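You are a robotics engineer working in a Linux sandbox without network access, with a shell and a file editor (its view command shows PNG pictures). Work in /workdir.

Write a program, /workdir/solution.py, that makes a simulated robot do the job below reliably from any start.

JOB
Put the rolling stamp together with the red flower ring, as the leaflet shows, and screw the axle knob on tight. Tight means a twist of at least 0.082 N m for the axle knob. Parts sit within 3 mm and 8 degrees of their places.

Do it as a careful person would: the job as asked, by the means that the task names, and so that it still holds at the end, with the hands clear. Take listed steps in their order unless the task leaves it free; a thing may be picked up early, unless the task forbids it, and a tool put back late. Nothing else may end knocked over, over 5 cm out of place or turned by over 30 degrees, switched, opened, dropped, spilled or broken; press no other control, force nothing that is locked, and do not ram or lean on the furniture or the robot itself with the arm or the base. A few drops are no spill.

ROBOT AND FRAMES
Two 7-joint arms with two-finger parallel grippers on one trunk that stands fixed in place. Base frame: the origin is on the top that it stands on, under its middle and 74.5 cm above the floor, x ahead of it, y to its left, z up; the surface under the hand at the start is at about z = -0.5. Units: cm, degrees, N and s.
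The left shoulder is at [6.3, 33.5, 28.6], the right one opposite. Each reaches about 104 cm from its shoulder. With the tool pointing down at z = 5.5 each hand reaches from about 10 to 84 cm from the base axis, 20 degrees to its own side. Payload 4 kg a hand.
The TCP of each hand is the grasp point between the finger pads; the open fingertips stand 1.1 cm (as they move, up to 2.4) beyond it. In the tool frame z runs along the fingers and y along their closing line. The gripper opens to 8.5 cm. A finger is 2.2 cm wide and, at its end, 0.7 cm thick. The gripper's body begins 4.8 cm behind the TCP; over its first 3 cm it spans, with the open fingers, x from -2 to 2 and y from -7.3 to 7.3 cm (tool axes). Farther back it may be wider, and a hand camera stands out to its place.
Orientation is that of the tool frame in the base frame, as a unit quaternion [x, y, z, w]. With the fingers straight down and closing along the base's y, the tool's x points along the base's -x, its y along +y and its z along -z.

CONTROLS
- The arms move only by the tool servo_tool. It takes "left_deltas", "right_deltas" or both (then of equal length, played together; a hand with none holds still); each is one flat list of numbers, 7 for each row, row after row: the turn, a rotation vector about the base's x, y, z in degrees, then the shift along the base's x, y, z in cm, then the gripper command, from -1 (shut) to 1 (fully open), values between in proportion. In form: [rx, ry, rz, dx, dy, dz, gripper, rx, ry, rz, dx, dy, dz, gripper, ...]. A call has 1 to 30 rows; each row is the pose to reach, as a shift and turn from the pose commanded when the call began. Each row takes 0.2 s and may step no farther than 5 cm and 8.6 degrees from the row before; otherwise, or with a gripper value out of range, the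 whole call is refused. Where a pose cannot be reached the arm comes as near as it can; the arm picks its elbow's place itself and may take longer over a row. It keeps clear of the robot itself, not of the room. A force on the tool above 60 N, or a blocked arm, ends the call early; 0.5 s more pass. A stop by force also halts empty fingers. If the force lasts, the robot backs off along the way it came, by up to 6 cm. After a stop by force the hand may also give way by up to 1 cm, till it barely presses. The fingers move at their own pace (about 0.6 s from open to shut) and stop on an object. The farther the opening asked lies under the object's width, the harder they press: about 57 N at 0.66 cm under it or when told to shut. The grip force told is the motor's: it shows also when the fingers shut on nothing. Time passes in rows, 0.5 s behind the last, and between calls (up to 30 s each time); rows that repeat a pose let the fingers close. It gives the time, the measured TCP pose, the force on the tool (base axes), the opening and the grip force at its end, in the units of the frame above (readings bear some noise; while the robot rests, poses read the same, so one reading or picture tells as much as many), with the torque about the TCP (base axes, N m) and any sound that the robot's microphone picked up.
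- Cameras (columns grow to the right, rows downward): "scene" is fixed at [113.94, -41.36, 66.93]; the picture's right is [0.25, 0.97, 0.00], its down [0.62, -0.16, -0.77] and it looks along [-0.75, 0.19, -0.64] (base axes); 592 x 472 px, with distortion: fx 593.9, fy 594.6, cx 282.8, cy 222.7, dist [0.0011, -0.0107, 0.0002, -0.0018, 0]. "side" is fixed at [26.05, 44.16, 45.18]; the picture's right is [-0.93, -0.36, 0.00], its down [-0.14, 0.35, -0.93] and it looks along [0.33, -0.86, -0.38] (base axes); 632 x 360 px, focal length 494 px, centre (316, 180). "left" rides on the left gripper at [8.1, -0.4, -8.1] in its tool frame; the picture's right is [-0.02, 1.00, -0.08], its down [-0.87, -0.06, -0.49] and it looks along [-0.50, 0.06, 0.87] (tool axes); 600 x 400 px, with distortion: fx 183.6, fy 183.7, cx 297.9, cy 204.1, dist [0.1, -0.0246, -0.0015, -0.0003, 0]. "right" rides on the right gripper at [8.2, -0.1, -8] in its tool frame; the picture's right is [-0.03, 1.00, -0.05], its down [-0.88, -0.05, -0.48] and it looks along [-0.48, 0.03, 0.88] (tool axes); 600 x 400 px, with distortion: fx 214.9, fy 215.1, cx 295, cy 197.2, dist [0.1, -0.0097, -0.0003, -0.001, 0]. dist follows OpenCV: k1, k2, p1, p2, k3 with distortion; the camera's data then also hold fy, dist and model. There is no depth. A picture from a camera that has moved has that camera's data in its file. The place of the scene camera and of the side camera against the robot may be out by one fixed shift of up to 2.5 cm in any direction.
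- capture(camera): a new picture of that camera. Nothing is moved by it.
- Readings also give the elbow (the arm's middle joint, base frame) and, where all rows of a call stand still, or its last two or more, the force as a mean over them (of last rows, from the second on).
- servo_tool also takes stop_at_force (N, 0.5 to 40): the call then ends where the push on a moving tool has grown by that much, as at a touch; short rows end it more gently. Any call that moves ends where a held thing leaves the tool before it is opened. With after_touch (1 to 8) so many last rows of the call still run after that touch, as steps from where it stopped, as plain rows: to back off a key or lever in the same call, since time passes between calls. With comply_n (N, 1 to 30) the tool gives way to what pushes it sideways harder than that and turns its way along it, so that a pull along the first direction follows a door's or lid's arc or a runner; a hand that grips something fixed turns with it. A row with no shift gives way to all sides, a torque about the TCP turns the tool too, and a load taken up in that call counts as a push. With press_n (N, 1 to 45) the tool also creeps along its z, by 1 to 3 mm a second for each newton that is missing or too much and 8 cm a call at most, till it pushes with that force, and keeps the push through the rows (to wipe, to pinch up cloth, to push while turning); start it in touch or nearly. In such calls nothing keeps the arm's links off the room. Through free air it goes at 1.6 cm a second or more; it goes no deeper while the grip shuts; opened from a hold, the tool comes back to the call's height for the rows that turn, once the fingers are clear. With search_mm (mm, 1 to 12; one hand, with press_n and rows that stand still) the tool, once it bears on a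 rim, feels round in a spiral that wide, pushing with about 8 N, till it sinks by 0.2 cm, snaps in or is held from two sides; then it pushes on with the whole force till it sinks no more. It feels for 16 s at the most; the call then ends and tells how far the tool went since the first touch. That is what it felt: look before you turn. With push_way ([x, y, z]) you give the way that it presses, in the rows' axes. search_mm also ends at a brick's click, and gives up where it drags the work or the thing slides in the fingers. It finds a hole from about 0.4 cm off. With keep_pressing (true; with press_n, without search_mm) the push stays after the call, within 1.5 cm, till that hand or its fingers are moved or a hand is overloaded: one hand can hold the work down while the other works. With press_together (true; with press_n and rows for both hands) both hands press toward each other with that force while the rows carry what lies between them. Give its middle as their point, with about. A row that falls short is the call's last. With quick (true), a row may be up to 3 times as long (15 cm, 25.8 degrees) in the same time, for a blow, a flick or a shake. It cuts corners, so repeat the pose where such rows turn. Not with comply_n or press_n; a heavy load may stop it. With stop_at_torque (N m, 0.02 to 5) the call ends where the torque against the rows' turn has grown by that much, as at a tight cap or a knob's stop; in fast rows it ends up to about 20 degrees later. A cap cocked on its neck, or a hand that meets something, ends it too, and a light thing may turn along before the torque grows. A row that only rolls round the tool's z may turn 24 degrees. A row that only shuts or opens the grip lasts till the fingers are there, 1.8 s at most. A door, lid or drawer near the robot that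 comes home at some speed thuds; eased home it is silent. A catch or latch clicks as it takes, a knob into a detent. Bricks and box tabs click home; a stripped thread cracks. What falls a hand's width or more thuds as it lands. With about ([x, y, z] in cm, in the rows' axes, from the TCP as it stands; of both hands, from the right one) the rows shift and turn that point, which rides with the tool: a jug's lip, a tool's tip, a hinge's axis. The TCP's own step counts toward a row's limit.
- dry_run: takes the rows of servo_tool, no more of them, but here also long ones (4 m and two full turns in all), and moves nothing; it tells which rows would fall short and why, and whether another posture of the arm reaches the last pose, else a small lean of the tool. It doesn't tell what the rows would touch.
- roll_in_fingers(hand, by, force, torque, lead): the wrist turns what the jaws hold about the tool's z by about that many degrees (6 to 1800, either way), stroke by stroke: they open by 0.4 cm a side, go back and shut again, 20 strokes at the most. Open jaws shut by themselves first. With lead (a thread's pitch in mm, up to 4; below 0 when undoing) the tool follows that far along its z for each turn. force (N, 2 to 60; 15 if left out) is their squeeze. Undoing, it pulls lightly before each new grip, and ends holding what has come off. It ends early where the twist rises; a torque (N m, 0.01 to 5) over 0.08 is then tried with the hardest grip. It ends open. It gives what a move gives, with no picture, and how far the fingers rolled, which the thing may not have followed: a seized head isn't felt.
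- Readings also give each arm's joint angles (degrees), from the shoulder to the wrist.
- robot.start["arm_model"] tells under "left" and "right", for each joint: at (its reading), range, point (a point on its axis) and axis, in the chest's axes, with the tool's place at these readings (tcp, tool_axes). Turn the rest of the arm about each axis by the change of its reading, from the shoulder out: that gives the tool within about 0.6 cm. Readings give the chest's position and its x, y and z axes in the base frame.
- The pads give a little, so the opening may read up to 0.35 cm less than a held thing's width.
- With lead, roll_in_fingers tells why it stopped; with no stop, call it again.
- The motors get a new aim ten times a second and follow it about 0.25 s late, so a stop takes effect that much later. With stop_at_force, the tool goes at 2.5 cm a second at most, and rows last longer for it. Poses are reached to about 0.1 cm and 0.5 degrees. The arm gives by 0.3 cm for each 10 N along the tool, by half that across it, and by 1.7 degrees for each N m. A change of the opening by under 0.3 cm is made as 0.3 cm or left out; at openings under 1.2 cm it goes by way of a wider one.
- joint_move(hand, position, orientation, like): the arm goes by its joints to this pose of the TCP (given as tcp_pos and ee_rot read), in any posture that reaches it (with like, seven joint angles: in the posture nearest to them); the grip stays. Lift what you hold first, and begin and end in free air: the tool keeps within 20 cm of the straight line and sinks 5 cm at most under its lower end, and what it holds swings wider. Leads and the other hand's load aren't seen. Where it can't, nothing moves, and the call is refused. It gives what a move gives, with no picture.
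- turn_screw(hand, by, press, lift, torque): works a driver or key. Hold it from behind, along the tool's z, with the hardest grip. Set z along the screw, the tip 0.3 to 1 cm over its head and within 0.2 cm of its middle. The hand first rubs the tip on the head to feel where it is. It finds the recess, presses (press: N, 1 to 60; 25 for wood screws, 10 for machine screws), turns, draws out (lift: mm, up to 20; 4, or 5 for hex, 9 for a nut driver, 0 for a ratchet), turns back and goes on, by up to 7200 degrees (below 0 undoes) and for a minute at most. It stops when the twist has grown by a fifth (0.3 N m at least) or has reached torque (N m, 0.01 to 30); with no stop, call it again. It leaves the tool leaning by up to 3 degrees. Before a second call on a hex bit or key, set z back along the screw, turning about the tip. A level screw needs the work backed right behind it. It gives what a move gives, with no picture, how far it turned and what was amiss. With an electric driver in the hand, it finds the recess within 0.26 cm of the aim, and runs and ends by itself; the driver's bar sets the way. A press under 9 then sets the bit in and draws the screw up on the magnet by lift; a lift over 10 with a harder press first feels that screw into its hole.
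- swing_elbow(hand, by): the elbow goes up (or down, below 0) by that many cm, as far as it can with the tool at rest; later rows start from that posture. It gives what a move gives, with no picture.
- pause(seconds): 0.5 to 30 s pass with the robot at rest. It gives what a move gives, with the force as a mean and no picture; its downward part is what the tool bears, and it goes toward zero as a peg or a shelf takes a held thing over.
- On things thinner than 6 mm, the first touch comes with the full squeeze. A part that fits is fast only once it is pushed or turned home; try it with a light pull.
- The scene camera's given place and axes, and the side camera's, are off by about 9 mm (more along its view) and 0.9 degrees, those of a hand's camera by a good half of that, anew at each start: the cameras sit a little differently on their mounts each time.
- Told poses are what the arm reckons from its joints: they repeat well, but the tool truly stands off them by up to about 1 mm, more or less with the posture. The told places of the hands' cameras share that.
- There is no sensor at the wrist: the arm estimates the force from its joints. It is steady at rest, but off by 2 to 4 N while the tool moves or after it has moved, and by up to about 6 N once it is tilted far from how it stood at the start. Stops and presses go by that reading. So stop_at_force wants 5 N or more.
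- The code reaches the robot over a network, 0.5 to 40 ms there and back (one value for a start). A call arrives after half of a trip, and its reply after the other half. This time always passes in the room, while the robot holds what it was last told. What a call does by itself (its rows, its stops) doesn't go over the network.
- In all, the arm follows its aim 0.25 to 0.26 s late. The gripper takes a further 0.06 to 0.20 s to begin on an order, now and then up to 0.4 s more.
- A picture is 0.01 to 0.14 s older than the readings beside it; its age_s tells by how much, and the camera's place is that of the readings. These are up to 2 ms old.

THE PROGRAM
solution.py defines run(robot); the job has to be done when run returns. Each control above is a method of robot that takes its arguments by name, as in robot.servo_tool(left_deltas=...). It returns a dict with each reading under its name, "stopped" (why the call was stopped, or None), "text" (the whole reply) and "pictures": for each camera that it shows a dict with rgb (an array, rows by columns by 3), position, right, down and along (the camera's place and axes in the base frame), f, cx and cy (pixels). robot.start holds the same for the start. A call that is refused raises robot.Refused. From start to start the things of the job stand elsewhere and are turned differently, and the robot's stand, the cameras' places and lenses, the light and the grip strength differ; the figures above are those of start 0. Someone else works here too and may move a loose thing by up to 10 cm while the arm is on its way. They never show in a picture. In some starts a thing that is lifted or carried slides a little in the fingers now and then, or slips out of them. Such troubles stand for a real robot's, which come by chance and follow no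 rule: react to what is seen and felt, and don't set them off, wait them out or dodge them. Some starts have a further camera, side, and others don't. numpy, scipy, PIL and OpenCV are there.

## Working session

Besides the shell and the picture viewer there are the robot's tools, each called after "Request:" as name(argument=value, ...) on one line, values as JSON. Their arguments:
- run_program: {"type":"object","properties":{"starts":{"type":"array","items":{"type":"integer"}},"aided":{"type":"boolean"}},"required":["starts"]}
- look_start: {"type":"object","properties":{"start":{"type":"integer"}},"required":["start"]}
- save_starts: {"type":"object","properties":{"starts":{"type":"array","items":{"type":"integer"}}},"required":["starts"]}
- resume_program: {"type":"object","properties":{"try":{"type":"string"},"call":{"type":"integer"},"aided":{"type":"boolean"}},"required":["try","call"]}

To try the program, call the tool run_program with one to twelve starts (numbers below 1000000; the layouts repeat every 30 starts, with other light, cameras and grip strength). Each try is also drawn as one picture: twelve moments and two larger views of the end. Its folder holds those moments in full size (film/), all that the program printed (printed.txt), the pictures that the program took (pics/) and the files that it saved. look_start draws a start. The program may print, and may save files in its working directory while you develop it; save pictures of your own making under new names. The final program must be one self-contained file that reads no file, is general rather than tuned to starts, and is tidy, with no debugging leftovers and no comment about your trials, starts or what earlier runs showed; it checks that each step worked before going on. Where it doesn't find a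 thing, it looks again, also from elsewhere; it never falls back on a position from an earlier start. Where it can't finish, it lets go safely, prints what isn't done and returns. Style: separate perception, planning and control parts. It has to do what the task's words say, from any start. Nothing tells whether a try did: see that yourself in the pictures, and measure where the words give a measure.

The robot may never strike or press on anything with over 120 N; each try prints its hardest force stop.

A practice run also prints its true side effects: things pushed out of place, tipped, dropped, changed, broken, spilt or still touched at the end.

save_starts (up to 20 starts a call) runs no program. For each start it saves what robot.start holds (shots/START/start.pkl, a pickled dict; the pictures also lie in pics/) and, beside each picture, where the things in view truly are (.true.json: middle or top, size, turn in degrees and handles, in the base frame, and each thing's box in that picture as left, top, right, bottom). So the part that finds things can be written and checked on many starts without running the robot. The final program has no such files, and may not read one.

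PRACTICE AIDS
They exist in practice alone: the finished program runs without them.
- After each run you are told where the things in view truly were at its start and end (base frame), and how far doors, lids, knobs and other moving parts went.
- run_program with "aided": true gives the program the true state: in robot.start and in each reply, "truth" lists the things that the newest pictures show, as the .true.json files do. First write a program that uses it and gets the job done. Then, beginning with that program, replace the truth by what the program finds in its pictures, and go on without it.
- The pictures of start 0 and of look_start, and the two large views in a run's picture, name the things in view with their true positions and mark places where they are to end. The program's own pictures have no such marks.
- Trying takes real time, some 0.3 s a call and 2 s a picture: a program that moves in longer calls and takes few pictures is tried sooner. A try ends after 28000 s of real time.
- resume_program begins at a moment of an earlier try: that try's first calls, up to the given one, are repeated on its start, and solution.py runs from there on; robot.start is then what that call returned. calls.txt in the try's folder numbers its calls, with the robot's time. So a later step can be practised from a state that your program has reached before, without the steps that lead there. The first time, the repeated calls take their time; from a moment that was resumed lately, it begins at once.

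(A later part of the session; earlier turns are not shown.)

```bash
cd /workdir && cat src/e_planning.py src/g_control.py
```

```text
# ======================================================================================
# Planning: reach, clearance and routes
# ======================================================================================

UPPER_ARM, FOREARM, HAND_LENGTH = 42.08, 31.43, 30.94
FINGERS_DOWN = np.diag([1.0, -1.0, -1.0])
HIGH = 34.0     # a TCP height at which the hand clears everything on the table
REST_DISTANCE = 34.0


@dataclass(frozen=True)
class Pose:
    """A TCP pose: the camera's side faces the heading, and the fingers point tilt degrees that way."""
    at: np.ndarray
    heading: float
    tilt: float = 0.0
    roll: float = 0.0

    @property
    def frame(self):
        return Frame(self.at, turn(self.heading * UP) @ turn((0, -self.tilt, 0)) @ FINGERS_DOWN
                     @ turn(self.roll * UP))

    @staticmethod
    def placing(in_tool, point, heading, tilt=0.0):
        """The pose that brings a point given in the tool's frame to this point."""
        pose = Pose(np.zeros(3), heading, tilt)
        return pose.shifted(point - pose.frame.out(in_tool))

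    def shifted(self, by):
        return replace(self, at=self.at + by)

    def at_height(self, z):
        return self.shifted((z - self.at[2]) * UP)

    def blend(self, other, share):
        return Pose(*(a + share * (b - a) for a, b in zip(vars(self).values(), vars(other).values())))


def straight(start, goal, step=4.0, turn_step=8.0):
    """Poses from start (left out) to goal, no farther apart than the steps."""
    turning = abs(goal.roll - start.roll) + np.hypot(goal.heading - start.heading, goal.tilt - start.tilt)
    count = int(max(norm(goal.at - start.at) / step, turning / turn_step) - 1e-6) + 1
    return [start.blend(goal, k / count) for k in range(1, count + 1)]


def hand_balls(opening):
    """The hand as balls (x, y, z, radius) in the tool's frame."""
    tip, inner = fingertip_reach(opening), opening / 2
    half = [(x, inner + 0.4, tip - back, 0.45) for x in (-0.7, 0, 0.7) for back in (0.45, 1.3, 2.2, 3.1)]
    half += [(0, inner + 1.5, tip - 5.1, 1.8), (0, 4.2 + opening / 8, -7.0, 2.2), (5.5, 2.5, -15.5, 3)]
    middle = [(0, 0, -10.5, 4.3), (8.4, 0, -9.0, 3.0), (-5.3, 0, -8.8, 3.0), (0, 0, -17, 4.8), (0, 0, -24, 5)]
    return np.array(half + [(x, -y, z, r) for x, y, z, r in half] + middle)


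class Limb:
    """The geometry of one arm that keeps its elbow up."""

    def __init__(self, shoulder, hand):
        self.shoulder = shoulder
        self.rest = self.raised(self.azimuth(hand), REST_DISTANCE)

    def raised(self, azimuth, distance, tilt=0.0):
        """A pose high over the table, this way from the shoulder."""
        return self.within_reach(Pose(self.shoulder + distance * way(azimuth), azimuth, tilt).at_height(HIGH))

    def azimuth(self, point):
        return bearing(point - self.shoulder)

    def distance(self, point):
        return norm((point - self.shoulder)[:2])

    def joints(self, tool):
        """The wrist and the elbow for this tool frame."""
        wrist = tool.out(-HAND_LENGTH * UP)
        span = wrist - self.shoulder
        cosine = (UPPER_ARM ** 2 + span @ span - FOREARM ** 2) / (2 * UPPER_ARM * norm(span))
        rise = np.arcsin(span[2] / norm(span)) + np.arccos(np.clip(cosine, -1, 1))
        return wrist, self.shoulder + UPPER_ARM * (np.cos(rise) * way(bearing(span)) + np.sin(rise) * UP)

    def slack(self, pose):
        """About how many cm the pose lies inside the arm's reach; below 0 it is outside."""
        tool = pose.frame
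        wrist, elbow = self.joints(tool)
        span, azimuth = norm(wrist - self.shoulder), self.azimuth(wrist)
        return min(72.0 - span, span - 26.0, (112 - angle_between(wrist - elbow, tool.axes[:, 2])) / 2,
                   (elbow - self.shoulder) @ way(azimuth) + 1,
                   (140 - abs(pose.heading - pose.roll - azimuth)) / 2)

    def within_reach(self, pose):
        """The pose itself, or the nearest one in reach towards or away from the shoulder."""
        outward = way(self.azimuth(pose.at))
        shifts = sorted(range(-40, 31), key=abs)
        return next((moved for moved in (pose.shifted(d * outward) for d in shifts)
                     if self.slack(moved) >= 0), pose)

    def balls(self, pose, opening):
        """Hand and arm as balls in the base frame."""
        tool = pose.frame
        wrist, elbow = self.joints(tool)
        hand = hand_balls(opening)
        links = np.r_[np.linspace(wrist, elbow, 6), np.linspace(elbow, self.shoulder, 7)[1:-1]]
        return np.r_[np.c_[tool.out(hand[:, :3]), hand[:, 3]], np.c_[links, np.full(len(links), 5.5)]]

    def swing(self, start, goal):
        """Poses from start to goal on an arc about the shoulder."""
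        ends = [(self.azimuth(p.at), self.distance(p.at)) for p in (start, goal)]
        poses = straight(start, goal, step=3.0, turn_step=7.0)
        polar = np.linspace(*ends, len(poses) + 1)[1:]
        return [self.within_reach(replace(pose, at=vec(*(self.shoulder + r * way(a))[:2], pose.at[2])))
                for pose, (a, r) in zip(poses[:-1], polar)] + [goal]


@dataclass
class Obstacles:
    """What a hand has to keep clear of, each with its margin included."""
    floor: float
    posts: np.ndarray
    leaflet: Frame
    doubt: float            # of the leaflet's place
    balls: np.ndarray = field(default_factory=lambda: np.zeros((0, 4)))

    def beside(self, limb, pose, opening):
        """The same with the other arm at this pose."""
        return replace(self, balls=limb.balls(pose, opening) + (0, 0, 0, 1.0))

    def clearance(self, balls):
        centres, radii = balls[:, :3], balls[:, 3]
        aside = norm(centres[:, None, :2] - self.posts[:, :2]) - self.posts[:, 2]
        above = centres[:, 2:] - self.posts[:, 3]
        to_posts = np.where((aside > 0) & (above > 0), np.hypot(aside, above), np.maximum(aside, above))
        to_balls = norm(centres[:, None] - self.balls[:, :3]) - self.balls[:, 3]
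        x, y, z = self.leaflet.into(centres).T
        lean = np.radians(LEAFLET_LEAN)
        faces = abs(x) - LEAFLET_HALF_WIDTH, z * np.sin(lean) - y * np.cos(lean), y + 0.19 * z - LEAFLET_DEPTH
        to_leaflet = np.maximum(np.max(faces, 0) - self.doubt, z - LEAFLET_LENGTH * np.cos(lean) - 1.0)
        to_floor = np.where(radii > 1, centres[:, 2] - self.floor, np.inf)
        return (np.c_[to_posts, to_balls, to_leaflet, to_floor].min(1) - radii).min()


def as_balls(points):
    return np.c_[points, np.full(len(points), 0.3)]


def route(limb, start, goal, obstacles, opening, load=np.zeros((0, 3)), lowest=9.5):
    """Poses of a clear way from start to goal, low but at least lowest over the board; None if there is none.

    load: points of what the hand holds, in the tool's frame.
    """
    def clearance(pose):
        return obstacles.clearance(np.r_[limb.balls(pose, opening), as_balls(pose.frame.out(load))])

    ends = [(pose.at, min(clearance(pose) - 0.1, 0.5)) for pose in (start, goal)]
    least_slack = min(limb.slack(start), limb.slack(goal), 0) - 0.5

    def passable(pose):
        needed = min([0.5] + [allowed for at, allowed in ends if norm((pose.at - at)[:2]) < 5])
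        return limb.slack(pose) >= least_slack and clearance(pose) >= needed

    for height in (*(obstacles.floor + lowest + vec(0, 4, 10)), HIGH - 6, HIGH, HIGH + 6):
        up, over = (limb.within_reach(p.at_height(height)) if p.at[2] < height else p for p in (start, goal))
        for crossing in (straight, limb.swing):
            corners = [start, up, *crossing(up, over), goal]
            legs = [(a, b) for a, b in zip(corners, corners[1:]) if a is not b]
            if all(passable(pose) for a, b in legs for pose in straight(a, b, step=2.0)):
                return [pose for a, b in legs for pose in straight(a, b, step=4.5, turn_step=8.4)]
    return None


def room(limb, pose, obstacles, opening, reserve=0.0):
    """The clearance of the arm at a pose; far below 0 if the pose is out of reach."""
    return obstacles.clearance(limb.balls(pose, opening)) if limb.slack(pose) >= reserve else -9.0


# ======================================================================================
# Planning: looks, grips and places to work at
# ======================================================================================

UNDER_CAMERA = vec(8.2, 0, 9)   # a spot of the tool's frame that the camera sees straight along the fingers
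GRIP_TILTS = (0, 10, -10, 20, -20, 30, -30, 37, -37, 45, -45)
HANDLE_END = replace(HANDLE, along=14.5, squeeze=0.4)
HOLD_OPENING = 5.5


def attitudes(limb, point, tilts=GRIP_TILTS, wish=(0, 0), tilt_cost=1 / 4):
    """Headings and tilts for working at a point, each with its cost; the nearest to the wish first."""
    return sorted((abs(swing - wish[0]) / 60 + abs(tilt - wish[1]) * tilt_cost, limb.azimuth(point) + swing, tilt)
                  for swing in range(-135, 136, 15) for tilt in tilts)


def lengthwise(limb, handle, part, tilts=GRIP_TILTS):
    """The attitudes in which the fingers close across the handle's grip."""
    azimuth = limb.azimuth(handle.out((part.along, 0, 0)))
    swings = wrap(handle.yaw - azimuth + vec(0, 180))
    return sorted((abs(swing) / 60 + abs(tilt) / 20, azimuth + swing, tilt) for swing in swings for tilt in tilts)


def plan_rest(limb, scene):
    """Where an idle arm waits: swung outward, unless that is to the leaflet's side, where a wall may be."""
    sense = np.sign(np.cross(scene.leaflet.axes[:, 1], way(limb.rest.heading))[2])
    outward = sense == np.sign(limb.shoulder[1])
    return limb.raised(limb.rest.heading + 40 * sense, REST_DISTANCE) if outward else limb.rest


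def plan_look(limb, point, spot, wish, obstacles, opening):
    """A clear pose that has the point at this spot of the tool's frame, or higher; None if there is none."""
    for _, heading, tilt in attitudes(limb, point, wish=wish, tilt_cost=1 / 20):
        pose = Pose.placing(spot, point, heading, tilt)
        pose = pose.at_height(max(pose.at[2], obstacles.floor + 11))
        if room(limb, pose, obstacles, opening) >= 1.0:
            return pose
    return None


def gripping(part, place, heading, tilt, scene):
    """The pose at which the fingers close on a part, and how far up its side their tips then are."""
    axis, reach = place.axes[:, 2], fingertip_reach(part.width)
    lean = Pose(place.at, heading, tilt).frame.axes[:, 0] @ axis
    off_middle = -0.6 * np.clip(lean / 0.4, -1, 1)
    height = part.tips + (1.1 - abs(off_middle)) * abs(lean)
    pose = Pose.placing((off_middle, 0, reach), place.out((part.along, 0, height)), heading, tilt)
    corners = pose.frame.out([(x, side * (part.width / 2 + y), reach)
                              for x in (-1.1, 0, 1.1) for y in (0, 1.5) for side in (-1, 1)])
    lift = max(0.0, (scene.ground(corners, margin=0.2) + 0.15 - corners[:, 2]).max())
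    return pose.shifted(lift * axis), height + lift


def looks_before(grip, part, place, floor):
    """Two poses to look at a part from: one with the camera over it, one just over the grip."""
    over = Pose.placing(UNDER_CAMERA, place.out((part.along, 0, part.shape.height)), grip.heading, grip.tilt)
    return over.at_height(max(over.at[2], floor + 10)), grip.shifted((part.shape.height - part.tips + 1.5) * UP)


def grips(limb, part, place, scene, obstacles, tilts=GRIP_TILTS):
    """The poses in which the part can be looked at and taken, each with its cost, the best first."""
    found, opening = [], part.width + 1.6
    options = lengthwise(limb, place, part, tilts) if part.along else attitudes(limb, place.at, tilts)
    for cost, heading, tilt in options:
        grip, tips = gripping(part, place, heading, tilt, scene)
        askew = abs(90 - angle_between(grip.frame.axes[:, 1], place.axes[:, 2]))
        if askew > 6 or tips > part.shape.height - 0.25 or (found and cost > min(found)[0] + 3):
            continue
        gap = room(limb, grip, obstacles, opening)
        if gap >= 0.15 and all(room(limb, look, obstacles, opening) >= 0.3
                               for look in looks_before(grip, part, place, obstacles.floor)):
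            found.append((cost + askew / 4 + 5 * (tips - part.tips) + max(1.5 - gap, 0), heading, tilt))
    return [gripping(part, place, heading, tilt, scene)[0] for _, heading, tilt in sorted(found)]


def board_spots(scene, step):
    x, y = (np.arange(-half, half + 0.1, step) for half in BOARD_HALF - 3.5)
    return scene.board.out([(*spot, 0) for spot in itertools.product(x, y)])


def plan_lay_down(limb, part, held, scene, obstacles):
    """The pose that stands a held part on a free spot where it can be taken from straight above."""
    axis = held.axes[:, 2]
    tilt = np.degrees(np.arctan2(axis[0], -axis[2]))
    for spot in sorted(board_spots(scene, 2.0), key=lambda spot: abs(limb.distance(spot) - 48 - tilt / 3)):
        place = Frame.level(spot)
        if obstacles.clearance(as_balls(place.out(part.shape.rim_points()))) < 3.0:
            continue
        for _, heading, _ in attitudes(limb, spot, (tilt,)):
            pose = Pose.placing(held.at, spot, heading, tilt)
            if room(limb, pose, obstacles, part.width + 1.6, 1.0) >= 1.0:
                if grips(limb, part, place, scene, obstacles, (0,)):
                    return pose
                break
    return None


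@dataclass
class Station:
    """How the arms work on the handle at one place."""
    handle: Frame
    heading: float          # of the hand that puts the parts on
    hold: Pose              # of the hand that keeps the handle from turning
    stroke: tuple           # the headings from and to which the knob is turned


def over_axle(handle, heading):
    """The pose that has the camera straight over the axle."""
    return Pose.placing(UNDER_CAMERA, handle.at + AXLE_TOP * UP, heading)


def backed_off(pose, by=8.0):
    return pose.shifted(-by * pose.frame.axes[:, 2])


def plan_stroke(worker, handle, obstacles, reserve):
    """The headings from and to which the hand can turn the knob, half a turn apart at the most."""
    azimuth = worker.azimuth(handle.at)

    def clear(heading):
        return room(worker, Pose(handle.at + 8.5 * UP, heading), obstacles, 3.8, reserve) >= 0.5 + reserve / 2

    runs = [list(run) for ok, run in itertools.groupby(azimuth + np.arange(-130, 131, 10), clear) if ok]
    run = max(runs, key=len, default=[azimuth])
    last = max(run[0], min(azimuth - 75, run[-1] - 150))
    return min(run[-1], last + 150), last


def plan_station(worker, helper, handle, scene, obstacles, reserve=0.0):
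    """How both arms can work on the handle at this place; None if they can't."""
    if (scene.inset(handle.out([(0, 0, 0), (12, 0, 0)])) < (1.5 + reserve / 2, 0.5)).any():
        return None
    azimuth, gap, options = worker.azimuth(handle.at), 0.5 + reserve / 2, []
    for _, heading, tilt in lengthwise(helper, handle, HANDLE_END, (30, -30, 40, -40, 20, -20, 50)):
        hold = gripping(HANDLE_END, handle, heading, tilt, scene)[0]
        if all(room(helper, pose, obstacles, HOLD_OPENING, reserve) >= gap for pose in (hold, backed_off(hold))):
            shared = obstacles.beside(helper, hold, HOLD_OPENING)
            options.append((hold, shared, plan_stroke(worker, handle, shared, reserve)))
    for hold, shared, (first, last) in sorted(options, key=lambda option: round(np.diff(option[2])[0])):
        if first - last < 70 + 20 * reserve:
            break
        for heading in sorted(np.arange(last, first + 1, 10), key=lambda heading: abs(heading - azimuth - 20)):
            watch = over_axle(handle, heading)
            needs = ((watch, shared, 6.9), (Pose(handle.at + 3 * UP, heading), obstacles, 3.1),
                     (Pose(handle.at + 5 * UP, heading), obstacles, 6.3))
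            if all(room(worker, *need, reserve) >= gap for need in needs):
                way_in = obstacles.beside(worker, watch, 3.8 + reserve)
                if route(helper, helper.rest, backed_off(hold), way_in, HOLD_OPENING):
                    return Station(handle, heading, hold, (first, last))
    return None


def plan_relocation(worker, helper, scene, obstacles):
    """A grip on the handle, and the nearest place to carry it to where both arms can work on it."""
    now = scene.places[HANDLE]
    options = grips(worker, HANDLE, now, scene, obstacles)
    places = [Frame.level(spot, now.yaw + swing) for spot in board_spots(scene, 2.7) for swing in range(-180, 180, 15)]
    places.sort(key=lambda place: norm(place.at - now.at) + abs(wrap(place.yaw - now.yaw)) / 12)
    body = scene.shape(HANDLE).rim_points()
    for (reserve, gap), place in itertools.product(((2.0, 3.0), (0.7, 1.5)), places):
        if (scene.inset(place.out((14, 0, 0))) < 1 or worker.slack(Pose(place.at + 14 * UP, worker.azimuth(place.at))) < reserve
                or obstacles.clearance(as_balls(place.out(body))) < gap):
            continue
        for grip in options:
            put = carried_to(worker, grip.frame.inverse() @ now, grip, place)
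            if room(worker, put, obstacles, HANDLE.width + 1.6, 0.7) >= 0.7:
                if plan_station(worker, helper, place, scene, obstacles, reserve):
                    return grip, place
                break
    return None


def carried_to(limb, held, grip, place):
    """The pose, tilted like the grip, that brings what is held to this place."""
    azimuth = limb.azimuth(place.at)
    heading = azimuth + wrap(grip.heading + place.yaw - (grip.frame @ held).yaw - azimuth)
    return Pose.placing(held.at, place.at, heading, grip.tilt)


# ======================================================================================
# Control: one arm
# ======================================================================================

WIDE_OPEN = 8.5


class Arm:
    """Moves one hand and keeps its latest readings."""

    def __init__(self, robot, side):
        self.robot, self.side, self.reading = robot, side, robot.start
        joints = robot.start['arm_model'][side]['point']
        self.limb = Limb(vec(*joints[0][:2], joints[1][2]) + robot.start['chest position'], self.tool.at)
        self.mount = Mount()
        self.aim = self.tool                # what the arm was last told
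        self.pose = Pose(self.tool.at, self.tool.yaw)
        self.opening = WIDE_OPEN

    def _read(self, name):
        return np.array(self.reading[f'{self.side}_{name}'], float)

    def _call(self, control, **arguments):
        try:
            self.reading = getattr(self.robot, control)(**arguments)
        except self.robot.Refused as refusal:
            raise Trouble(f'the {self.side} arm refused a move ({refusal})') from refusal

    @property
    def tool(self):
        return Frame(self._read('tcp_pos'), Rotation.from_quat(self._read('ee_rot')).as_matrix())

    @property
    def width(self):
        return float(self._read('gripper_width'))

    @property
    def holds(self):
        return self._read('gripper_force') > 1.2

    @property
    def twist(self):
        """The torque on the tool about the upright, with the arm's own error in it."""
        return self._read('torque')[2]

    def follow(self, poses, settle=1, **stops):
        """Run through the poses; tells whether the arm got to the last."""
        poses = list(poses) + [poses[-1]] * settle
        for first in range(0, len(poses), 30):
            chunk = poses[first:first + 30]
            rows = [[*turn_vector(frame.axes @ self.aim.axes.T), *(frame.at - self.aim.at),
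                     np.clip(self.opening / WIDE_OPEN * 2 - 1, -1, 1)] for frame in (p.frame for p in chunk)]
            self._call('servo_tool', **{f'{self.side}_deltas': np.ravel(rows).tolist()}, **stops)
            self.pose, self.aim = chunk[-1], chunk[-1].frame
            if self.reading['stopped'] or self._miss(self.pose) > 1.0:
                near, self.aim = min(chunk, key=self._miss), self.tool
                self.pose = replace(near, at=self.aim.at, heading=near.heading + wrap(self.aim.yaw - near.frame.yaw))
                return False
        return True

    def _miss(self, pose):
        return norm(pose.at - self.tool.at) + norm(turn_vector(pose.frame.axes @ self.tool.axes.T)) / 5

    def go(self, pose, step=3.0, settle=1, **stops):
        return self.follow(straight(self.pose, pose, step), settle, **stops)

    def rise(self, height):
        """Go up to this height, straight up for the first bit."""
        if self.pose.at[2] < height - 0.5:
            self.go(self.pose.shifted(min(1.5, height - self.pose.at[2]) * UP), step=0.75, settle=0)
            self.go(self.limb.within_reach(self.pose.at_height(height)))

    def set_jaws(self, opening):
        self.opening = opening
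        self.follow([self.pose], settle=2)

    def close_on(self, part):
        self.set_jaws(part.width - part.squeeze)
        if not self.holds or self.width > part.width + 0.3:
            raise Trouble(f'the fingers did not get hold of the {part.name}')

    def lift_elbow(self):
        """Bring the elbow up again, where the plans expect it, if it has sunk sideways."""
        sunk = self.limb.joints(self.tool)[1][2] - self._read('elbow')[2]
        if sunk > 4.0:
            with contextlib.suppress(Trouble):
                self._call('swing_elbow', hand=self.side, by=float(sunk - 1.0))

    def reset_posture(self, pose):
        """Go to a pose by the joints, ending with the elbow up and the wrist untwisted."""
        azimuth = self.limb.azimuth(pose.at) * (-1 if self.side == 'left' else 1)
        self._call('joint_move', hand=self.side, position=pose.at.tolist(), like=[float(azimuth), 15, 0, 80, 0, 70, 0],
                   orientation=Rotation.from_matrix(pose.frame.axes).as_quat().tolist())
        self.pose, self.aim = pose, pose.frame
        self.follow([pose])

    def look(self):
        picture = self.robot.capture(camera=self.side)['pictures'][self.side]
        return View(picture, self.mount, self.tool, self.width)
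```

```bash
cd /workdir && cat src/h_job.py; cat dev_log.py; cat rep.sh; cat show.py; cat ed.py
```

```text
# ======================================================================================
# Control: the job
# ======================================================================================

SURVEY = (  # where along the board to look, and the swing and tilt of the hand for it
    (22, -50, 20), (22, 50, -10), (8, 70, 0), (8, 0, 30), (-8, 0, -20), (-8, -70, 0), (-22, -40, -10), (-22, 50, 20))
TAP_OFFSETS = [np.zeros(3)] * 2 + [*circle(0.06, 6), *circle(0.12, 10), *circle(0.19, 14)]
SEAT_TOLERANCE = 0.3
SLIDE = 2.0     # how far a part may have slid down and still be in the fingers
TIGHT = 0.2     # well over the twist asked for, as the arm feels it only roughly


class Job:
    """The worker finds, fetches and mounts the parts; the helper holds the handle for the knob."""

    def __init__(self, robot):
        self.robot = robot
        self.worker, self.helper = Arm(robot, 'left'), Arm(robot, 'right')
        self.scene = None
        self.overviews = []
        self.leaflet_doubt = 5.0
        self.part = self.held = None    # what the worker holds, and its place in the tool's frame
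        self.held_mark = None           # where its outline lay in the picture when it was taken
        self.holding_handle = False

    def attempt(self, step, *arguments, tries=8):
        for remaining in reversed(range(tries)):
            try:
                return step(*arguments)
            except Trouble as trouble:
                self.let_go()
                if not remaining:
                    raise
                print(f'{trouble}; trying again')

    @property
    def floor(self):
        return self.scene.board.at[2]

    # ---- moving and looking ------------------------------------------------------------

    def still_things(self, *left_out):
        trunk = [(0, 0, 8, 100)] + [(*arm.limb.shoulder[:2], 4.6, 20) for arm in (self.worker, self.helper)]
        scene = self.scene
        return Obstacles(self.floor, np.array(trunk + scene.posts(*left_out)), scene.leaflet, self.leaflet_doubt)

    def obstacles(self, arm, *left_out):
        other = self.helper if arm is self.worker else self.worker
        return self.still_things(*left_out).beside(other.limb, other.pose, other.opening)

    def load(self, slide=0.0):
        """Points on what the worker holds, in the tool's frame."""
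        if not self.part:
            return np.zeros((0, 3))
        points = self.held.out(self.scene.shape(self.part).rim_points())
        return np.r_[points, points + slide * UP]

    def travel(self, arm, goal, lowest=9.5, slide=0.0):
        arm.lift_elbow()
        poses = route(arm.limb, arm.pose, goal, self.obstacles(arm), arm.opening, self.load(slide), lowest)
        if poses is None:
            raise Trouble(f'the {arm.side} hand has no clear way')
        if not arm.follow(poses, settle=2):
            raise Trouble(f"the {arm.side} hand did not arrive ({arm.reading['stopped']})")

    def look_from(self, pose):
        """The worker's view from a pose; it checks what is held and what has been moved."""
        self.travel(self.worker, pose, self.held.at[2] + 4 if self.part else 9.5)
        view = self.worker.look()
        if self.part:
            self.check_hold(view)
            view.hide(view.tool.out(self.load()))
        self.scene.track(view)
        return view

    def look_round(self, sights, spot):
        """Views of points, each with a wish for the hand's swing and tilt."""
        worker, views = self.worker, []
        for point, *wish in sights:
            obstacles = self.obstacles(worker)
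            pose = plan_look(worker.limb, point, spot, wish, obstacles, worker.opening)
            if pose and route(worker.limb, worker.pose, pose, obstacles, worker.opening, self.load()):
                views.append(self.look_from(pose))
        if not views:
            raise Trouble('there is nowhere to look from')
        return views

    # ---- finding the things ------------------------------------------------------------

    def find_table(self):
        """Find the board and the leaflet roughly; the arm nearer to the board becomes the worker."""
        arms = self.worker, self.helper
        views = [View(self.robot.start['pictures']['scene'])]
        for swing in (0, 20, -20):
            for arm in arms:
                arm.reset_posture(arm.limb.raised(arm.limb.rest.heading + swing, 50, 25))
                views.append(arm.look())
            board, score = find_board(views)
            if score > 0.28:
                self.scene = Scene(board, find_leaflet(board, views))
                self.worker, self.helper = sorted(arms, key=lambda arm: arm.limb.distance(board.at))
                self.helper.limb.rest = plan_rest(self.helper.limb, self.scene)
                self.helper.go(self.helper.limb.rest)
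                self.overviews = views[1:]
                return
        raise Trouble('the board with the parts was not found')

    def survey(self):
        """Find all things, the board's height and how the worker's camera sits."""
        scene = self.scene
        scene.places = {}
        views = self.look_round([(scene.board.out((x, 0, 0)), *wish) for x, *wish in SURVEY], (2, 0, 16))
        found = scene.search(LOOSE_THINGS, Plan(scene.board, BOARD_HALF + 13, 0.15), views)
        places = {part: place for part, (place, _) in found.items()}
        for search in (1.8, 0.5):
            places = calibrate(self.worker.mount, places, views, search)
        level = np.median([place.at[2] for place in places.values()])
        board = scene.board.shifted((level - self.floor) * UP)
        scene.board, _ = fit(BOARD, board, views, (1.5, 1.5, 0.001, 0.001, 0.001, 1.5), search=1.6)
        scene.leaflet, self.leaflet_doubt = find_leaflet(scene.board, self.overviews + views), 1.5
        scene.places = places
        for view in views:
            scene.track(view)

    def find_again(self, part):
        """Look for a part round where it was last, then over the whole board."""
        scene = self.scene
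        last = Frame.level((*scene.places.get(part, self.worker.pose).at[:2], self.floor))
        near = [(last.at, swing, 10) for swing in (-70, 0, 70)]
        everywhere = [(scene.board.out((x, y, 0)), 0, 20) for x, y in itertools.product((24, 0, -24), (-9, 9))]
        for sights, plan in ((near, Plan(last, (16, 16), 0.15)), (everywhere, Plan(scene.board, BOARD_HALF + 20, 0.15))):
            views = self.look_round(sights, (4, 0, 16))
            place = scene.settle(part, scene.search([part], plan, views)[part][0], views)
            if place:
                scene.places[part] = place
                return
        raise Trouble(f'the {part.name} was not found')

    # ---- taking and putting down -------------------------------------------------------

    def choose_grip(self, part):
        """The best grip on a part to which the worker has a clear way."""
        worker, place, obstacles = self.worker, self.scene.places[part], self.obstacles(self.worker)
        for grip in grips(worker.limb, part, place, self.scene, self.obstacles(worker, part)):
            stops = worker.pose, *looks_before(grip, part, place, self.floor)
            if all(route(worker.limb, *leg, obstacles, part.width + 1.6) for leg in zip(stops, stops[1:])):
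                return grip
        raise Trouble(f'the {part.name} is out of reach')

    def locate(self, part):
        """Look at a part till the hand is over it and it is where it was expected; returns the grip."""
        scene, worker = self.scene, self.worker
        for _ in range(5):
            expected = scene.places[part]
            grip, worker.opening = self.choose_grip(part), part.width + 1.6
            views = [self.look_from(pose) for pose in looks_before(grip, part, expected, self.floor)]
            if scene.places[part] is not expected:
                continue
            place = scene.measure(part, views)
            if place is None:
                self.find_again(part)
                continue
            scene.places[part] = place
            if norm(place.at - expected.at) < 0.8 and angle_between(place.axes[:, 2], expected.axes[:, 2]) < 7:
                heading = grip.heading + (wrap(place.yaw - expected.yaw) if part is HANDLE else 0)
                return gripping(part, place, heading, grip.tilt, scene)[0]
        raise Trouble(f'the {part.name} is not where it is seen')

    def take(self, part):
        worker, scene = self.worker, self.scene
        grip = self.locate(part)
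        if not (worker.go(grip.shifted(1.5 * UP), step=1.5, settle=0)
                and worker.go(grip, step=0.4, settle=2, stop_at_force=8)):
            raise Trouble(f'the fingers met something beside the {part.name}')
        worker.close_on(part)
        self.part, self.held = part, worker.tool.inverse() @ scene.places.pop(part)
        if part is not HANDLE:
            self.held = self.held.shifted((0, -self.held.at[1], 0))
            self.held_mark = self.held_outline(worker.look(), 0.3)

    def held_outline(self, view, search):
        """How many pixels the held part, as the fingers squash it, lies off its place in the picture."""
        squash = np.diag([1, min(1, (self.worker.width + 0.1) / self.part.width), 1])
        place = view.tool @ Frame(self.held.at, squash @ self.held.axes)
        return match(self.part.shape, place, view, search, least=0.3)[0]

    def check_hold(self, view):
        if not self.worker.holds:
            raise Trouble(f'the {self.part.name} is no longer in the fingers')
        if self.part is not HANDLE and norm(self.held_outline(view, 1.0) - self.held_mark) > 4.0:
            raise Trouble(f'the {self.part.name} has slid in the fingers')

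    def put_down(self, pose):
        worker, part = self.worker, self.part
        self.travel(worker, pose.shifted((SLIDE + 1) * UP), pose.at[2] - self.floor + 4, SLIDE)
        if not worker.go(pose, step=0.3, stop_at_force=6):
            worker.go(pose, step=0.3, stop_at_force=6)      # the force is too rough to trust one stop
        place = worker.tool @ self.held
        self.scene.places[part] = Frame.level((*place.at[:2], self.scene.ground(place.at)), place.yaw)
        self.release()

    def release(self):
        """Open and lift the worker's hand."""
        worker = self.worker
        width = max(worker.width, self.part.width if self.part else 0)
        worker.set_jaws(max(worker.opening, min(width + 1.1, WIDE_OPEN)))
        self.part = self.held = None
        worker.rise(self.floor + 12)

    def lay_down(self):
        """Stand what the worker holds on a free spot of the board."""
        pose = plan_lay_down(self.worker.limb, self.part, self.held, self.scene, self.obstacles(self.worker))
        if pose is None:
            raise Trouble(f'there is no free spot for the {self.part.name}')
        self.put_down(pose)

    def take_upright(self, part):
        """Take a part so that its axis lies along the fingers, standing it elsewhere first if need be."""
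        for _ in range(3):
            self.take(part)
            if angle_between(self.held.axes[:, 2], -UP) < 3 and self.worker.pose.tilt == 0:
                return
            self.lay_down()
        raise Trouble(f'the {part.name} cannot be taken from straight above')

    def let_go(self):
        """Empty both hands without harm, after a step went wrong."""
        worker = self.worker
        if self.part and worker.holds:
            try:
                worker.rise(min(worker.pose.at[2] + SLIDE + 1, self.floor + 14))
                return self.lay_down()
            except Trouble:
                worker.go(worker.pose.at_height(self.floor), step=0.4, stop_at_force=6)
        if self.scene:
            self.release()
        if self.holding_handle:
            self.travel(worker, worker.limb.rest)
            self.free_handle()

    # ---- the handle --------------------------------------------------------------------

    def station(self):
        """The plan for working on the handle, which is first moved if both arms can't reach it."""
        scene, limbs = self.scene, (self.worker.limb, self.helper.limb)
        for _ in range(3):
            if HANDLE not in scene.places:
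                self.find_again(HANDLE)
            station = plan_station(*limbs, scene.places[HANDLE], scene, self.still_things(HANDLE))
            if station:
                return station
            move = plan_relocation(*limbs, scene, self.still_things(HANDLE))
            if move is None:
                break
            self.take(HANDLE)
            self.put_down(carried_to(self.worker.limb, self.held, self.worker.pose, move[1]))
        raise Trouble('there is no place where both hands reach the handle')

    def measure_axle(self, station):
        """The handle's place, as exactly as the camera gives it from straight above."""
        handle = self.scene.measure_axle(self.look_from(over_axle(station.handle, station.heading)))
        if handle is None:
            self.find_again(HANDLE)
            raise Trouble('the handle is not where it was')
        self.note_handle(handle, station)
        return handle

    def note_handle(self, handle, station):
        self.scene.places[HANDLE] = handle
        ends = (0, 0, 0), (HANDLE_END.along, 0, 0)
        if norm(handle.out(ends) - station.handle.out(ends)).max() > 1.5:
            raise Trouble('the handle has been moved')

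    def hold_handle(self, station):
        self.worker.opening = KNOB.width + 1.0
        helper, handle = self.helper, self.measure_axle(station)
        heading = station.hold.heading + wrap(handle.yaw - station.handle.yaw)
        hold, _ = gripping(HANDLE_END, handle, heading, station.hold.tilt, self.scene)
        helper.opening, self.holding_handle = HOLD_OPENING, True
        self.travel(helper, backed_off(station.hold))
        if not helper.go(hold, step=1.0, stop_at_force=9):
            raise Trouble('the fingers met something beside the handle')
        helper.close_on(HANDLE_END)

    def free_handle(self):
        helper = self.helper
        if helper.pose.at[2] < self.floor + 8:
            helper.set_jaws(HOLD_OPENING)
            helper.go(backed_off(helper.pose), step=1.5)
        self.travel(helper, helper.limb.rest)
        self.holding_handle = False

    # ---- assembling --------------------------------------------------------------------

    def ease_ring(self):
        """Open the jaws step by step till the ring in them is round again."""
        worker, reach = self.worker, fingertip_reach(self.worker.width)
        for opening in np.linspace(worker.opening, RING.width - 0.55, 5)[1:]:
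            worker.set_jaws(opening)
        self.held = self.held.shifted((fingertip_reach(worker.width) - reach) * UP)

    def thread_on(self, station):
        """Tap the held part on the axle (the ring on the drum) till it goes over it, and lower it to its seat."""
        worker, part, handle = self.worker, self.part, self.measure_axle(station)

        def foot_at(height, offset=0.0):
            return Pose.placing(self.held.at, handle.at + offset + height * UP, station.heading)

        self.look_from(foot_at(AXLE_TOP + 1.2))
        if part is KNOB:
            worker.go(foot_at(AXLE_TOP - 0.2), step=0.12, stop_at_force=6)
            return
        entry = AXLE_TOP
        if part is RING:
            entry = DRUM.seat + DRUM.shape.height
            worker.go(foot_at(entry + 0.2), step=0.4, stop_at_force=8)
            self.ease_ring()
        for offset in TAP_OFFSETS:
            above, below = foot_at(entry + 0.3, offset), foot_at(entry - 0.55, offset)
            worker.go(above, step=0.4, stop_at_force=9)
            if worker.go(below, step=0.12, stop_at_force=6) and worker.tool.at[2] < below.at[2] + 0.2:
                worker.go(foot_at(part.seat + 0.05, offset), step=0.3, stop_at_force=7)
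                return
            if worker.tool.at[2] > above.at[2] + 0.2:
                break
        worker.go(foot_at(AXLE_TOP + 1.2), step=1.0)
        raise Trouble(f'the {part.name} does not go on')

    def sits(self, part):
        """Whether the fingertips feel the top of the topmost part at its height; they push it down if need be."""
        worker, station = self.worker, self.station()
        handle, top = self.measure_axle(station), self.scene.stacked[part] + part.shape.height
        worker.opening = max(2 * part.shape.tubes[-1][1] + 0.3, 1.4)
        tips = fingertip_reach(worker.opening) * UP
        on_top = Pose.placing(tips, handle.at + top * UP, station.heading)
        self.travel(worker, Pose.placing(tips, handle.at + (AXLE_TOP + 2.5) * UP, station.heading))
        for force in (8, 14, 25):
            worker.go(on_top.shifted(-0.7 * UP), step=0.3, stop_at_force=force)
            gap = worker.tool.at[2] - on_top.at[2]
            if gap < SEAT_TOLERANCE:
                break
        worker.rise(self.floor + 12)
        return abs(gap) < SEAT_TOLERANCE

    def mount(self, part):
        """Put a part on the axle; one that has slipped from the fingers is first sought there."""
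        scene = self.scene
        if part in scene.places:
            station = self.station()
            self.take_upright(part)
            self.thread_on(station)
            self.release()
        scene.stacked[part] = AXLE_TOP if part is KNOB else part.seat
        if not self.sits(part):
            del scene.stacked[part]
            self.find_again(part)
            raise Trouble(f'the {part.name} is not on the axle')

    def knob_grip(self, heading):
        foot = self.scene.places[HANDLE].at + max(self.scene.stacked[KNOB], KNOB.seat) * UP
        return Pose.placing((fingertip_reach(KNOB.width) + KNOB.tips) * UP, foot, heading)

    def reach_knob(self, station):
        """Look where the knob is, and bring the open fingers round it."""
        worker = self.worker
        self.measure_axle(station)
        grip = self.knob_grip(station.heading)
        self.travel(worker, grip.shifted(2.5 * UP))
        if not worker.go(grip, step=0.4, stop_at_force=8):
            raise Trouble('the fingers met something beside the axle knob')

    def turn_knob(self, first, last, squeeze):
        """One stroke between two headings, following the thread down; tells whether the knob held against it."""
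        worker = self.worker
        start = self.knob_grip(worker.pose.heading)
        worker.follow([start, *straight(start, self.knob_grip(first), turn_step=16)])
        worker.lift_elbow()
        worker.close_on(replace(KNOB, squeeze=squeeze))
        worker.go(self.knob_grip(last), stop_at_torque=2 * TIGHT)
        stopped, gripped = 'torque' in (worker.reading['stopped'] or ''), worker.twist
        self.scene.stacked[KNOB] -= (first - worker.pose.heading) / 360 * THREAD_PITCH
        worker.set_jaws(KNOB.width + 1.0)
        twist = gripped - worker.twist
        worker.lift_elbow()
        return stopped or twist >= TIGHT

    def screw_home(self, station):
        """Turn the knob till it holds, and holds again when it is taken anew and tried."""
        stacked = self.scene.stacked
        for _ in range(20):
            self.reach_knob(station)
            if stacked[KNOB] < KNOB.seat + 0.3 and self.turn_knob(station.heading, station.heading - 7, 0.5):
                return
            while not self.turn_knob(*station.stroke, 0.3) and stacked[KNOB] > KNOB.seat:
                pass
            self.worker.rise(self.floor + 12)
        raise Trouble('the axle knob does not come tight')

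    def tighten_knob(self):
        station = self.station()
        self.hold_handle(station)
        self.screw_home(station)
        self.worker.rise(self.floor + 12)
        self.travel(self.worker, over_axle(station.handle, station.heading))
        self.free_handle()
        if not self.sits(KNOB):
            raise Trouble('the axle knob sticks before it is home')
        print('The stamp is put together and its axle knob is tight.')


def run(robot):
    job = Job(robot)
    steps = [('finding the board', job.find_table), ('finding the parts', job.survey),
             *((f'putting on the {part.name}', job.mount, part) for part in ASSEMBLY_ORDER),
             ('screwing the axle knob tight', job.tighten_knob)]
    try:
        while steps:
            job.attempt(*steps[0][1:])
            steps.pop(0)
    except Trouble as trouble:
        print(f'{trouble}. Not done: {", ".join(step[0] for step in steps)}.')
    if job.scene:
        with contextlib.suppress(Trouble):
            job.travel(job.worker, job.worker.limb.rest)
import pickle, time, traceback, os
_run=run
NAMES={'roller handle':HANDLE,'spacer':SPACER,'roller drum':DRUM,'flower ring':RING,'side disc':DISC,'axle knob':KNOB,'dot ring':SPARE_RING}
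LOG=[]; TR={}; JOB=[None]; TXT=[]
def note(*a): TXT.append(' '.join(str(x) for x in a))
class Spy:
    def __init__(s,robot): s.r=robot; s.start=robot.start; s.Refused=robot.Refused; s.n=0; s.last=robot.start
    def __getattr__(s,name):
        def call(**kw):
            r=getattr(s.r,name)(**kw); s.n+=1
            for t in r.get('truth',[]) or []: TR[t['name']]=t
            if name=='capture':
                j=JOB[0]; h=kw['camera']; a=j.worker if j.worker.side==h else j.helper
                LOG.append(dict(n=s.n,pic=r['pictures'][h],h=h,r={k:v for k,v in a.reading.items() if k not in('pictures','truth')},truth={t['name']:t for t in r.get('truth',[]) or []},
                    mount=a.mount.error.copy(),part=j.part and j.part.name,held=j.held and (j.held.at,j.held.axes),stack=[f.name for f in traceback.extract_stack()[:-1] if f.name not in('call','g','look','attempt','run','<module>')][-4:],
                    places=j.scene and {p.name:(f.at,f.axes) for p,f in j.scene.places.items()},stacked=j.scene and {p.name:z for p,z in j.scene.stacked.items()},board=j.scene and (j.scene.board.at,j.scene.board.axes),leaflet=j.scene and (j.scene.leaflet.at,j.scene.leaflet.axes)))
                note(s.n,'pic',LOG[-1]['stack'])
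            elif name=='pause': s.last=r
            else:
                s.last=r; h='left' if 'left_deltas' in kw or kw.get('hand')=='left' else 'right'
                extra=[l for l in r['text'].split('\n') if not l.startswith(('clock','left_','right_','chest','left joints','right joints'))]
                note(s.n,h[0],'t',r['clock'],[f.name for f in traceback.extract_stack()[:-1] if f.name not in('call','_call','_tap','_tap2','g','go','follow','attempt','run','<module>')][-2:],r[h+'_tcp_pos'],'F',r[h+'_force'],'T',r[h+'_torque'][2],'el',r[h+'_elbow'][2],'w',r[h+'_gripper_width'],r[h+'_gripper_force'],(r['stopped'] or '')[:70],[l for l in extra if any(w in l for w in('sound','hear','thud','crack','microph'))] or '')
            return r
        return call
_init=Job.__init__
def init(self,robot): JOB[0]=self; _init(self,robot)
Job.__init__=init
_print=print
def print(*a): note('PRINT',*a); _print(*a)
def wrap_method(cls,name,after):
    f=getattr(cls,name)
    def g(self,*a,**k):
        r=f(self,*a,**k); after(self,r,*a); return r
    setattr(cls,name,g)
def true_at(part):
    for n,p in NAMES.items():
        if p is part and n in TR:
            t=TR[n]; at=vec(*t['centre'][:2],t['foot_top_z'][0])
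            return at-(7.65*way(t['yaw']) if part is HANDLE else 0)
def _m(self,r,part,views):
    t=true_at(part); note('   measure',part.name,None if r is None else (r.at.round(2),round(r.tilt),None if t is None else (r.at-t).round(2)))
wrap_method(Scene,'measure',_m)
_match=match
def _ch(self,r,view):
    if self.part is not HANDLE:
        s,b=self.held_outline(view,1.0),None; note('   hold',self.part.name,self.held.at.round(3),'px',(s-self.held_mark).round(2),b and round(b,2),'true',true_held(self,view))
_check=Job.check_hold
def _ch2(self,view): _ch(self,None,view); _check(self,view)
Job.check_hold=_ch2
def run(robot):
    t=time.time(); s=Spy(robot)
    try: _run(s)
    except Exception: note(traceback.format_exc()); _print(traceback.format_exc().splitlines()[-1])
    finally:
        _print('calls',s.n,'pics',len(LOG),'clock',s.last['clock'],'real %.0f'%(time.time()-t))
        [pickle.dump(LOG[k:k+40],open('log%02d.pkl'%(k//40),'wb')) for k in range(0,len(LOG),40)]; open('trace.txt','w').write('\n'.join(TXT)+'\n')

def _tap(self,pose,step=3.0,settle=1,**k):
    r=_go(self,pose,step,settle,**k); j=JOB[0]
    if step==0.12:
        h=j.scene.places[HANDLE]; d=self.tool.out(j.held.at)-h.at; note('   TAP',j.part.name,'ok' if r and self.tool.at[2]<pose.at[2]+0.2 else 'BLOCKED',(turn(-pose.heading*UP)@d*(1,-1,1)).round(3),self._read('force'))
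    return r
_go=Arm.go; Arm.go=_tap

def true_held(j,view):
    for n,p in NAMES.items():
        if p is j.part and n in LOG[-1]['truth']:
            t=LOG[-1]['truth'][n]; return (view.tool.into(vec(*t['centre']))-j.held.out(p.shape.height/2*UP)).round(2),t['tilt']
def _tk(self,r,part):
    if part is not HANDLE: note('   taken',part.name,self.held_mark.round(2),'true',true_held(self,self.worker))
wrap_method(Job,'take',_tk)

def _ma(self,r,view):
    t=true_at(HANDLE); note('   axle',None if r is None else (r.at.round(2),round(r.yaw,1),None if t is None else (r.at-t).round(2)))
wrap_method(Scene,'measure_axle',_ma)
def _tn(self,r,*a): note('   TURN twist %d height %.2f'%(r,self.scene.stacked[KNOB]))
wrap_method(Job,'turn_knob',_tn)
def _st(self,r,part,*a): note('   SITS',part.name,r)
wrap_method(Job,'sits',_st)
def _tap2(self,pose,step=3.0,settle=1,**k):
    r=_tap(self,pose,step,settle,**k)
    if step==0.3 and k.get('stop_at_force',0)>=8: note('   PRESS gap %.2f'%(self.tool.at[2]-pose.at[2]-0.7),k)
    return r
Arm.go=_tap2
# usage: rep.sh 028
for d in runs/$1_start*; do f=$d/trace.txt; echo "== $(basename $d) turns: $(grep TURN $f | awk '{printf "%s/%s\n", $3,$5}' | tail -4 | tr '\n' ' ') n=$(grep -c TURN $f) blocked $(grep -v knob $f | grep -c BLOCKED) gaps $(grep PRESS $f | awk '{printf "%s ",$3}') minelbow $(grep -o ' el [0-9.]*' $f | awk '{print $2}' | sort -n | head -1) lifts $(grep -c lift_elbow $f) $(grep -ciE 'thud|crack' $f)"; done
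import sys
from dbg import *
PN={p.name:p for p in NAMES.values()}
def load(run): return sum((pickle.load(open(f,'rb')) for f in sorted(glob.glob(f'/workdir/runs/{run}/log*.pkl'))),[])
def view_of(e):
    m=Mount(); m.error=e['mount']; return mkview(e,m)
def scene_of(e):
    sc=Scene(Frame(*e['board']),Frame(*e['leaflet'])); sc.places={PN[n]:Frame(*f) for n,f in e['places'].items()}; sc.stacked={PN[n]:(e['stacked'][n] if isinstance(e['stacked'],dict) else PN[n].seat) for n in e['stacked']}; return sc
def annotate(e,k=1.5):
    v=view_of(e); im=np.asarray(e['pic']['rgb'],np.uint8)[...,::-1].copy(); im=(255*(im/255.)**0.8).astype(np.uint8); im=cv2.resize(im,None,fx=k,fy=k,interpolation=cv2.INTER_CUBIC)
    if e['board']:
        sc=scene_of(e); B=[(sc.shape(p),f) for p,f in sc.places.items()]
        if e['part']: B.append((PN[e['part']].shape,v.tool@Frame(*e['held'])))
        for sh,f in B:
            p,_=Outline.of(sh,f,v).seen(f,v)
            for q in ((p+0.5)*k-0.5)[::2]: cv2.circle(im,(int(q[0]*4),int(q[1]*4)),3,(0,255,0),-1,cv2.LINE_AA,2)
    return im
if __name__=='__main__':
    L=load(sys.argv[1]); a,b=int(sys.argv[2]),int(sys.argv[3]); E=[e for e in L if a<=e['n']<=b]
    cols=2 if len(E)<=4 else 3
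    mont([annotate(e) for e in E],'v/a.png',cols,900 if cols==2 else 660,[f"{e['n']} {e['stack'][-2:]}" for e in E])
def sub(path, old, new, count=1):
    s=open(path).read()
    assert old in s, (path, old)
    open(path,'w').write(s.replace(old,new,count))
def between(path, a, b, new):
    s=open(path).read(); i=s.index(a); j=s.index(b,i+1) if b else len(s)
    open(path,'w').write(s[:i]+new+s[j:])
A,B,C,D,P,G,H=['/workdir/src/'+n+'.py' for n in 'a_head b_things c_vision d_search e_planning g_control h_job'.split()]
L='/workdir/dev_log.py'
```

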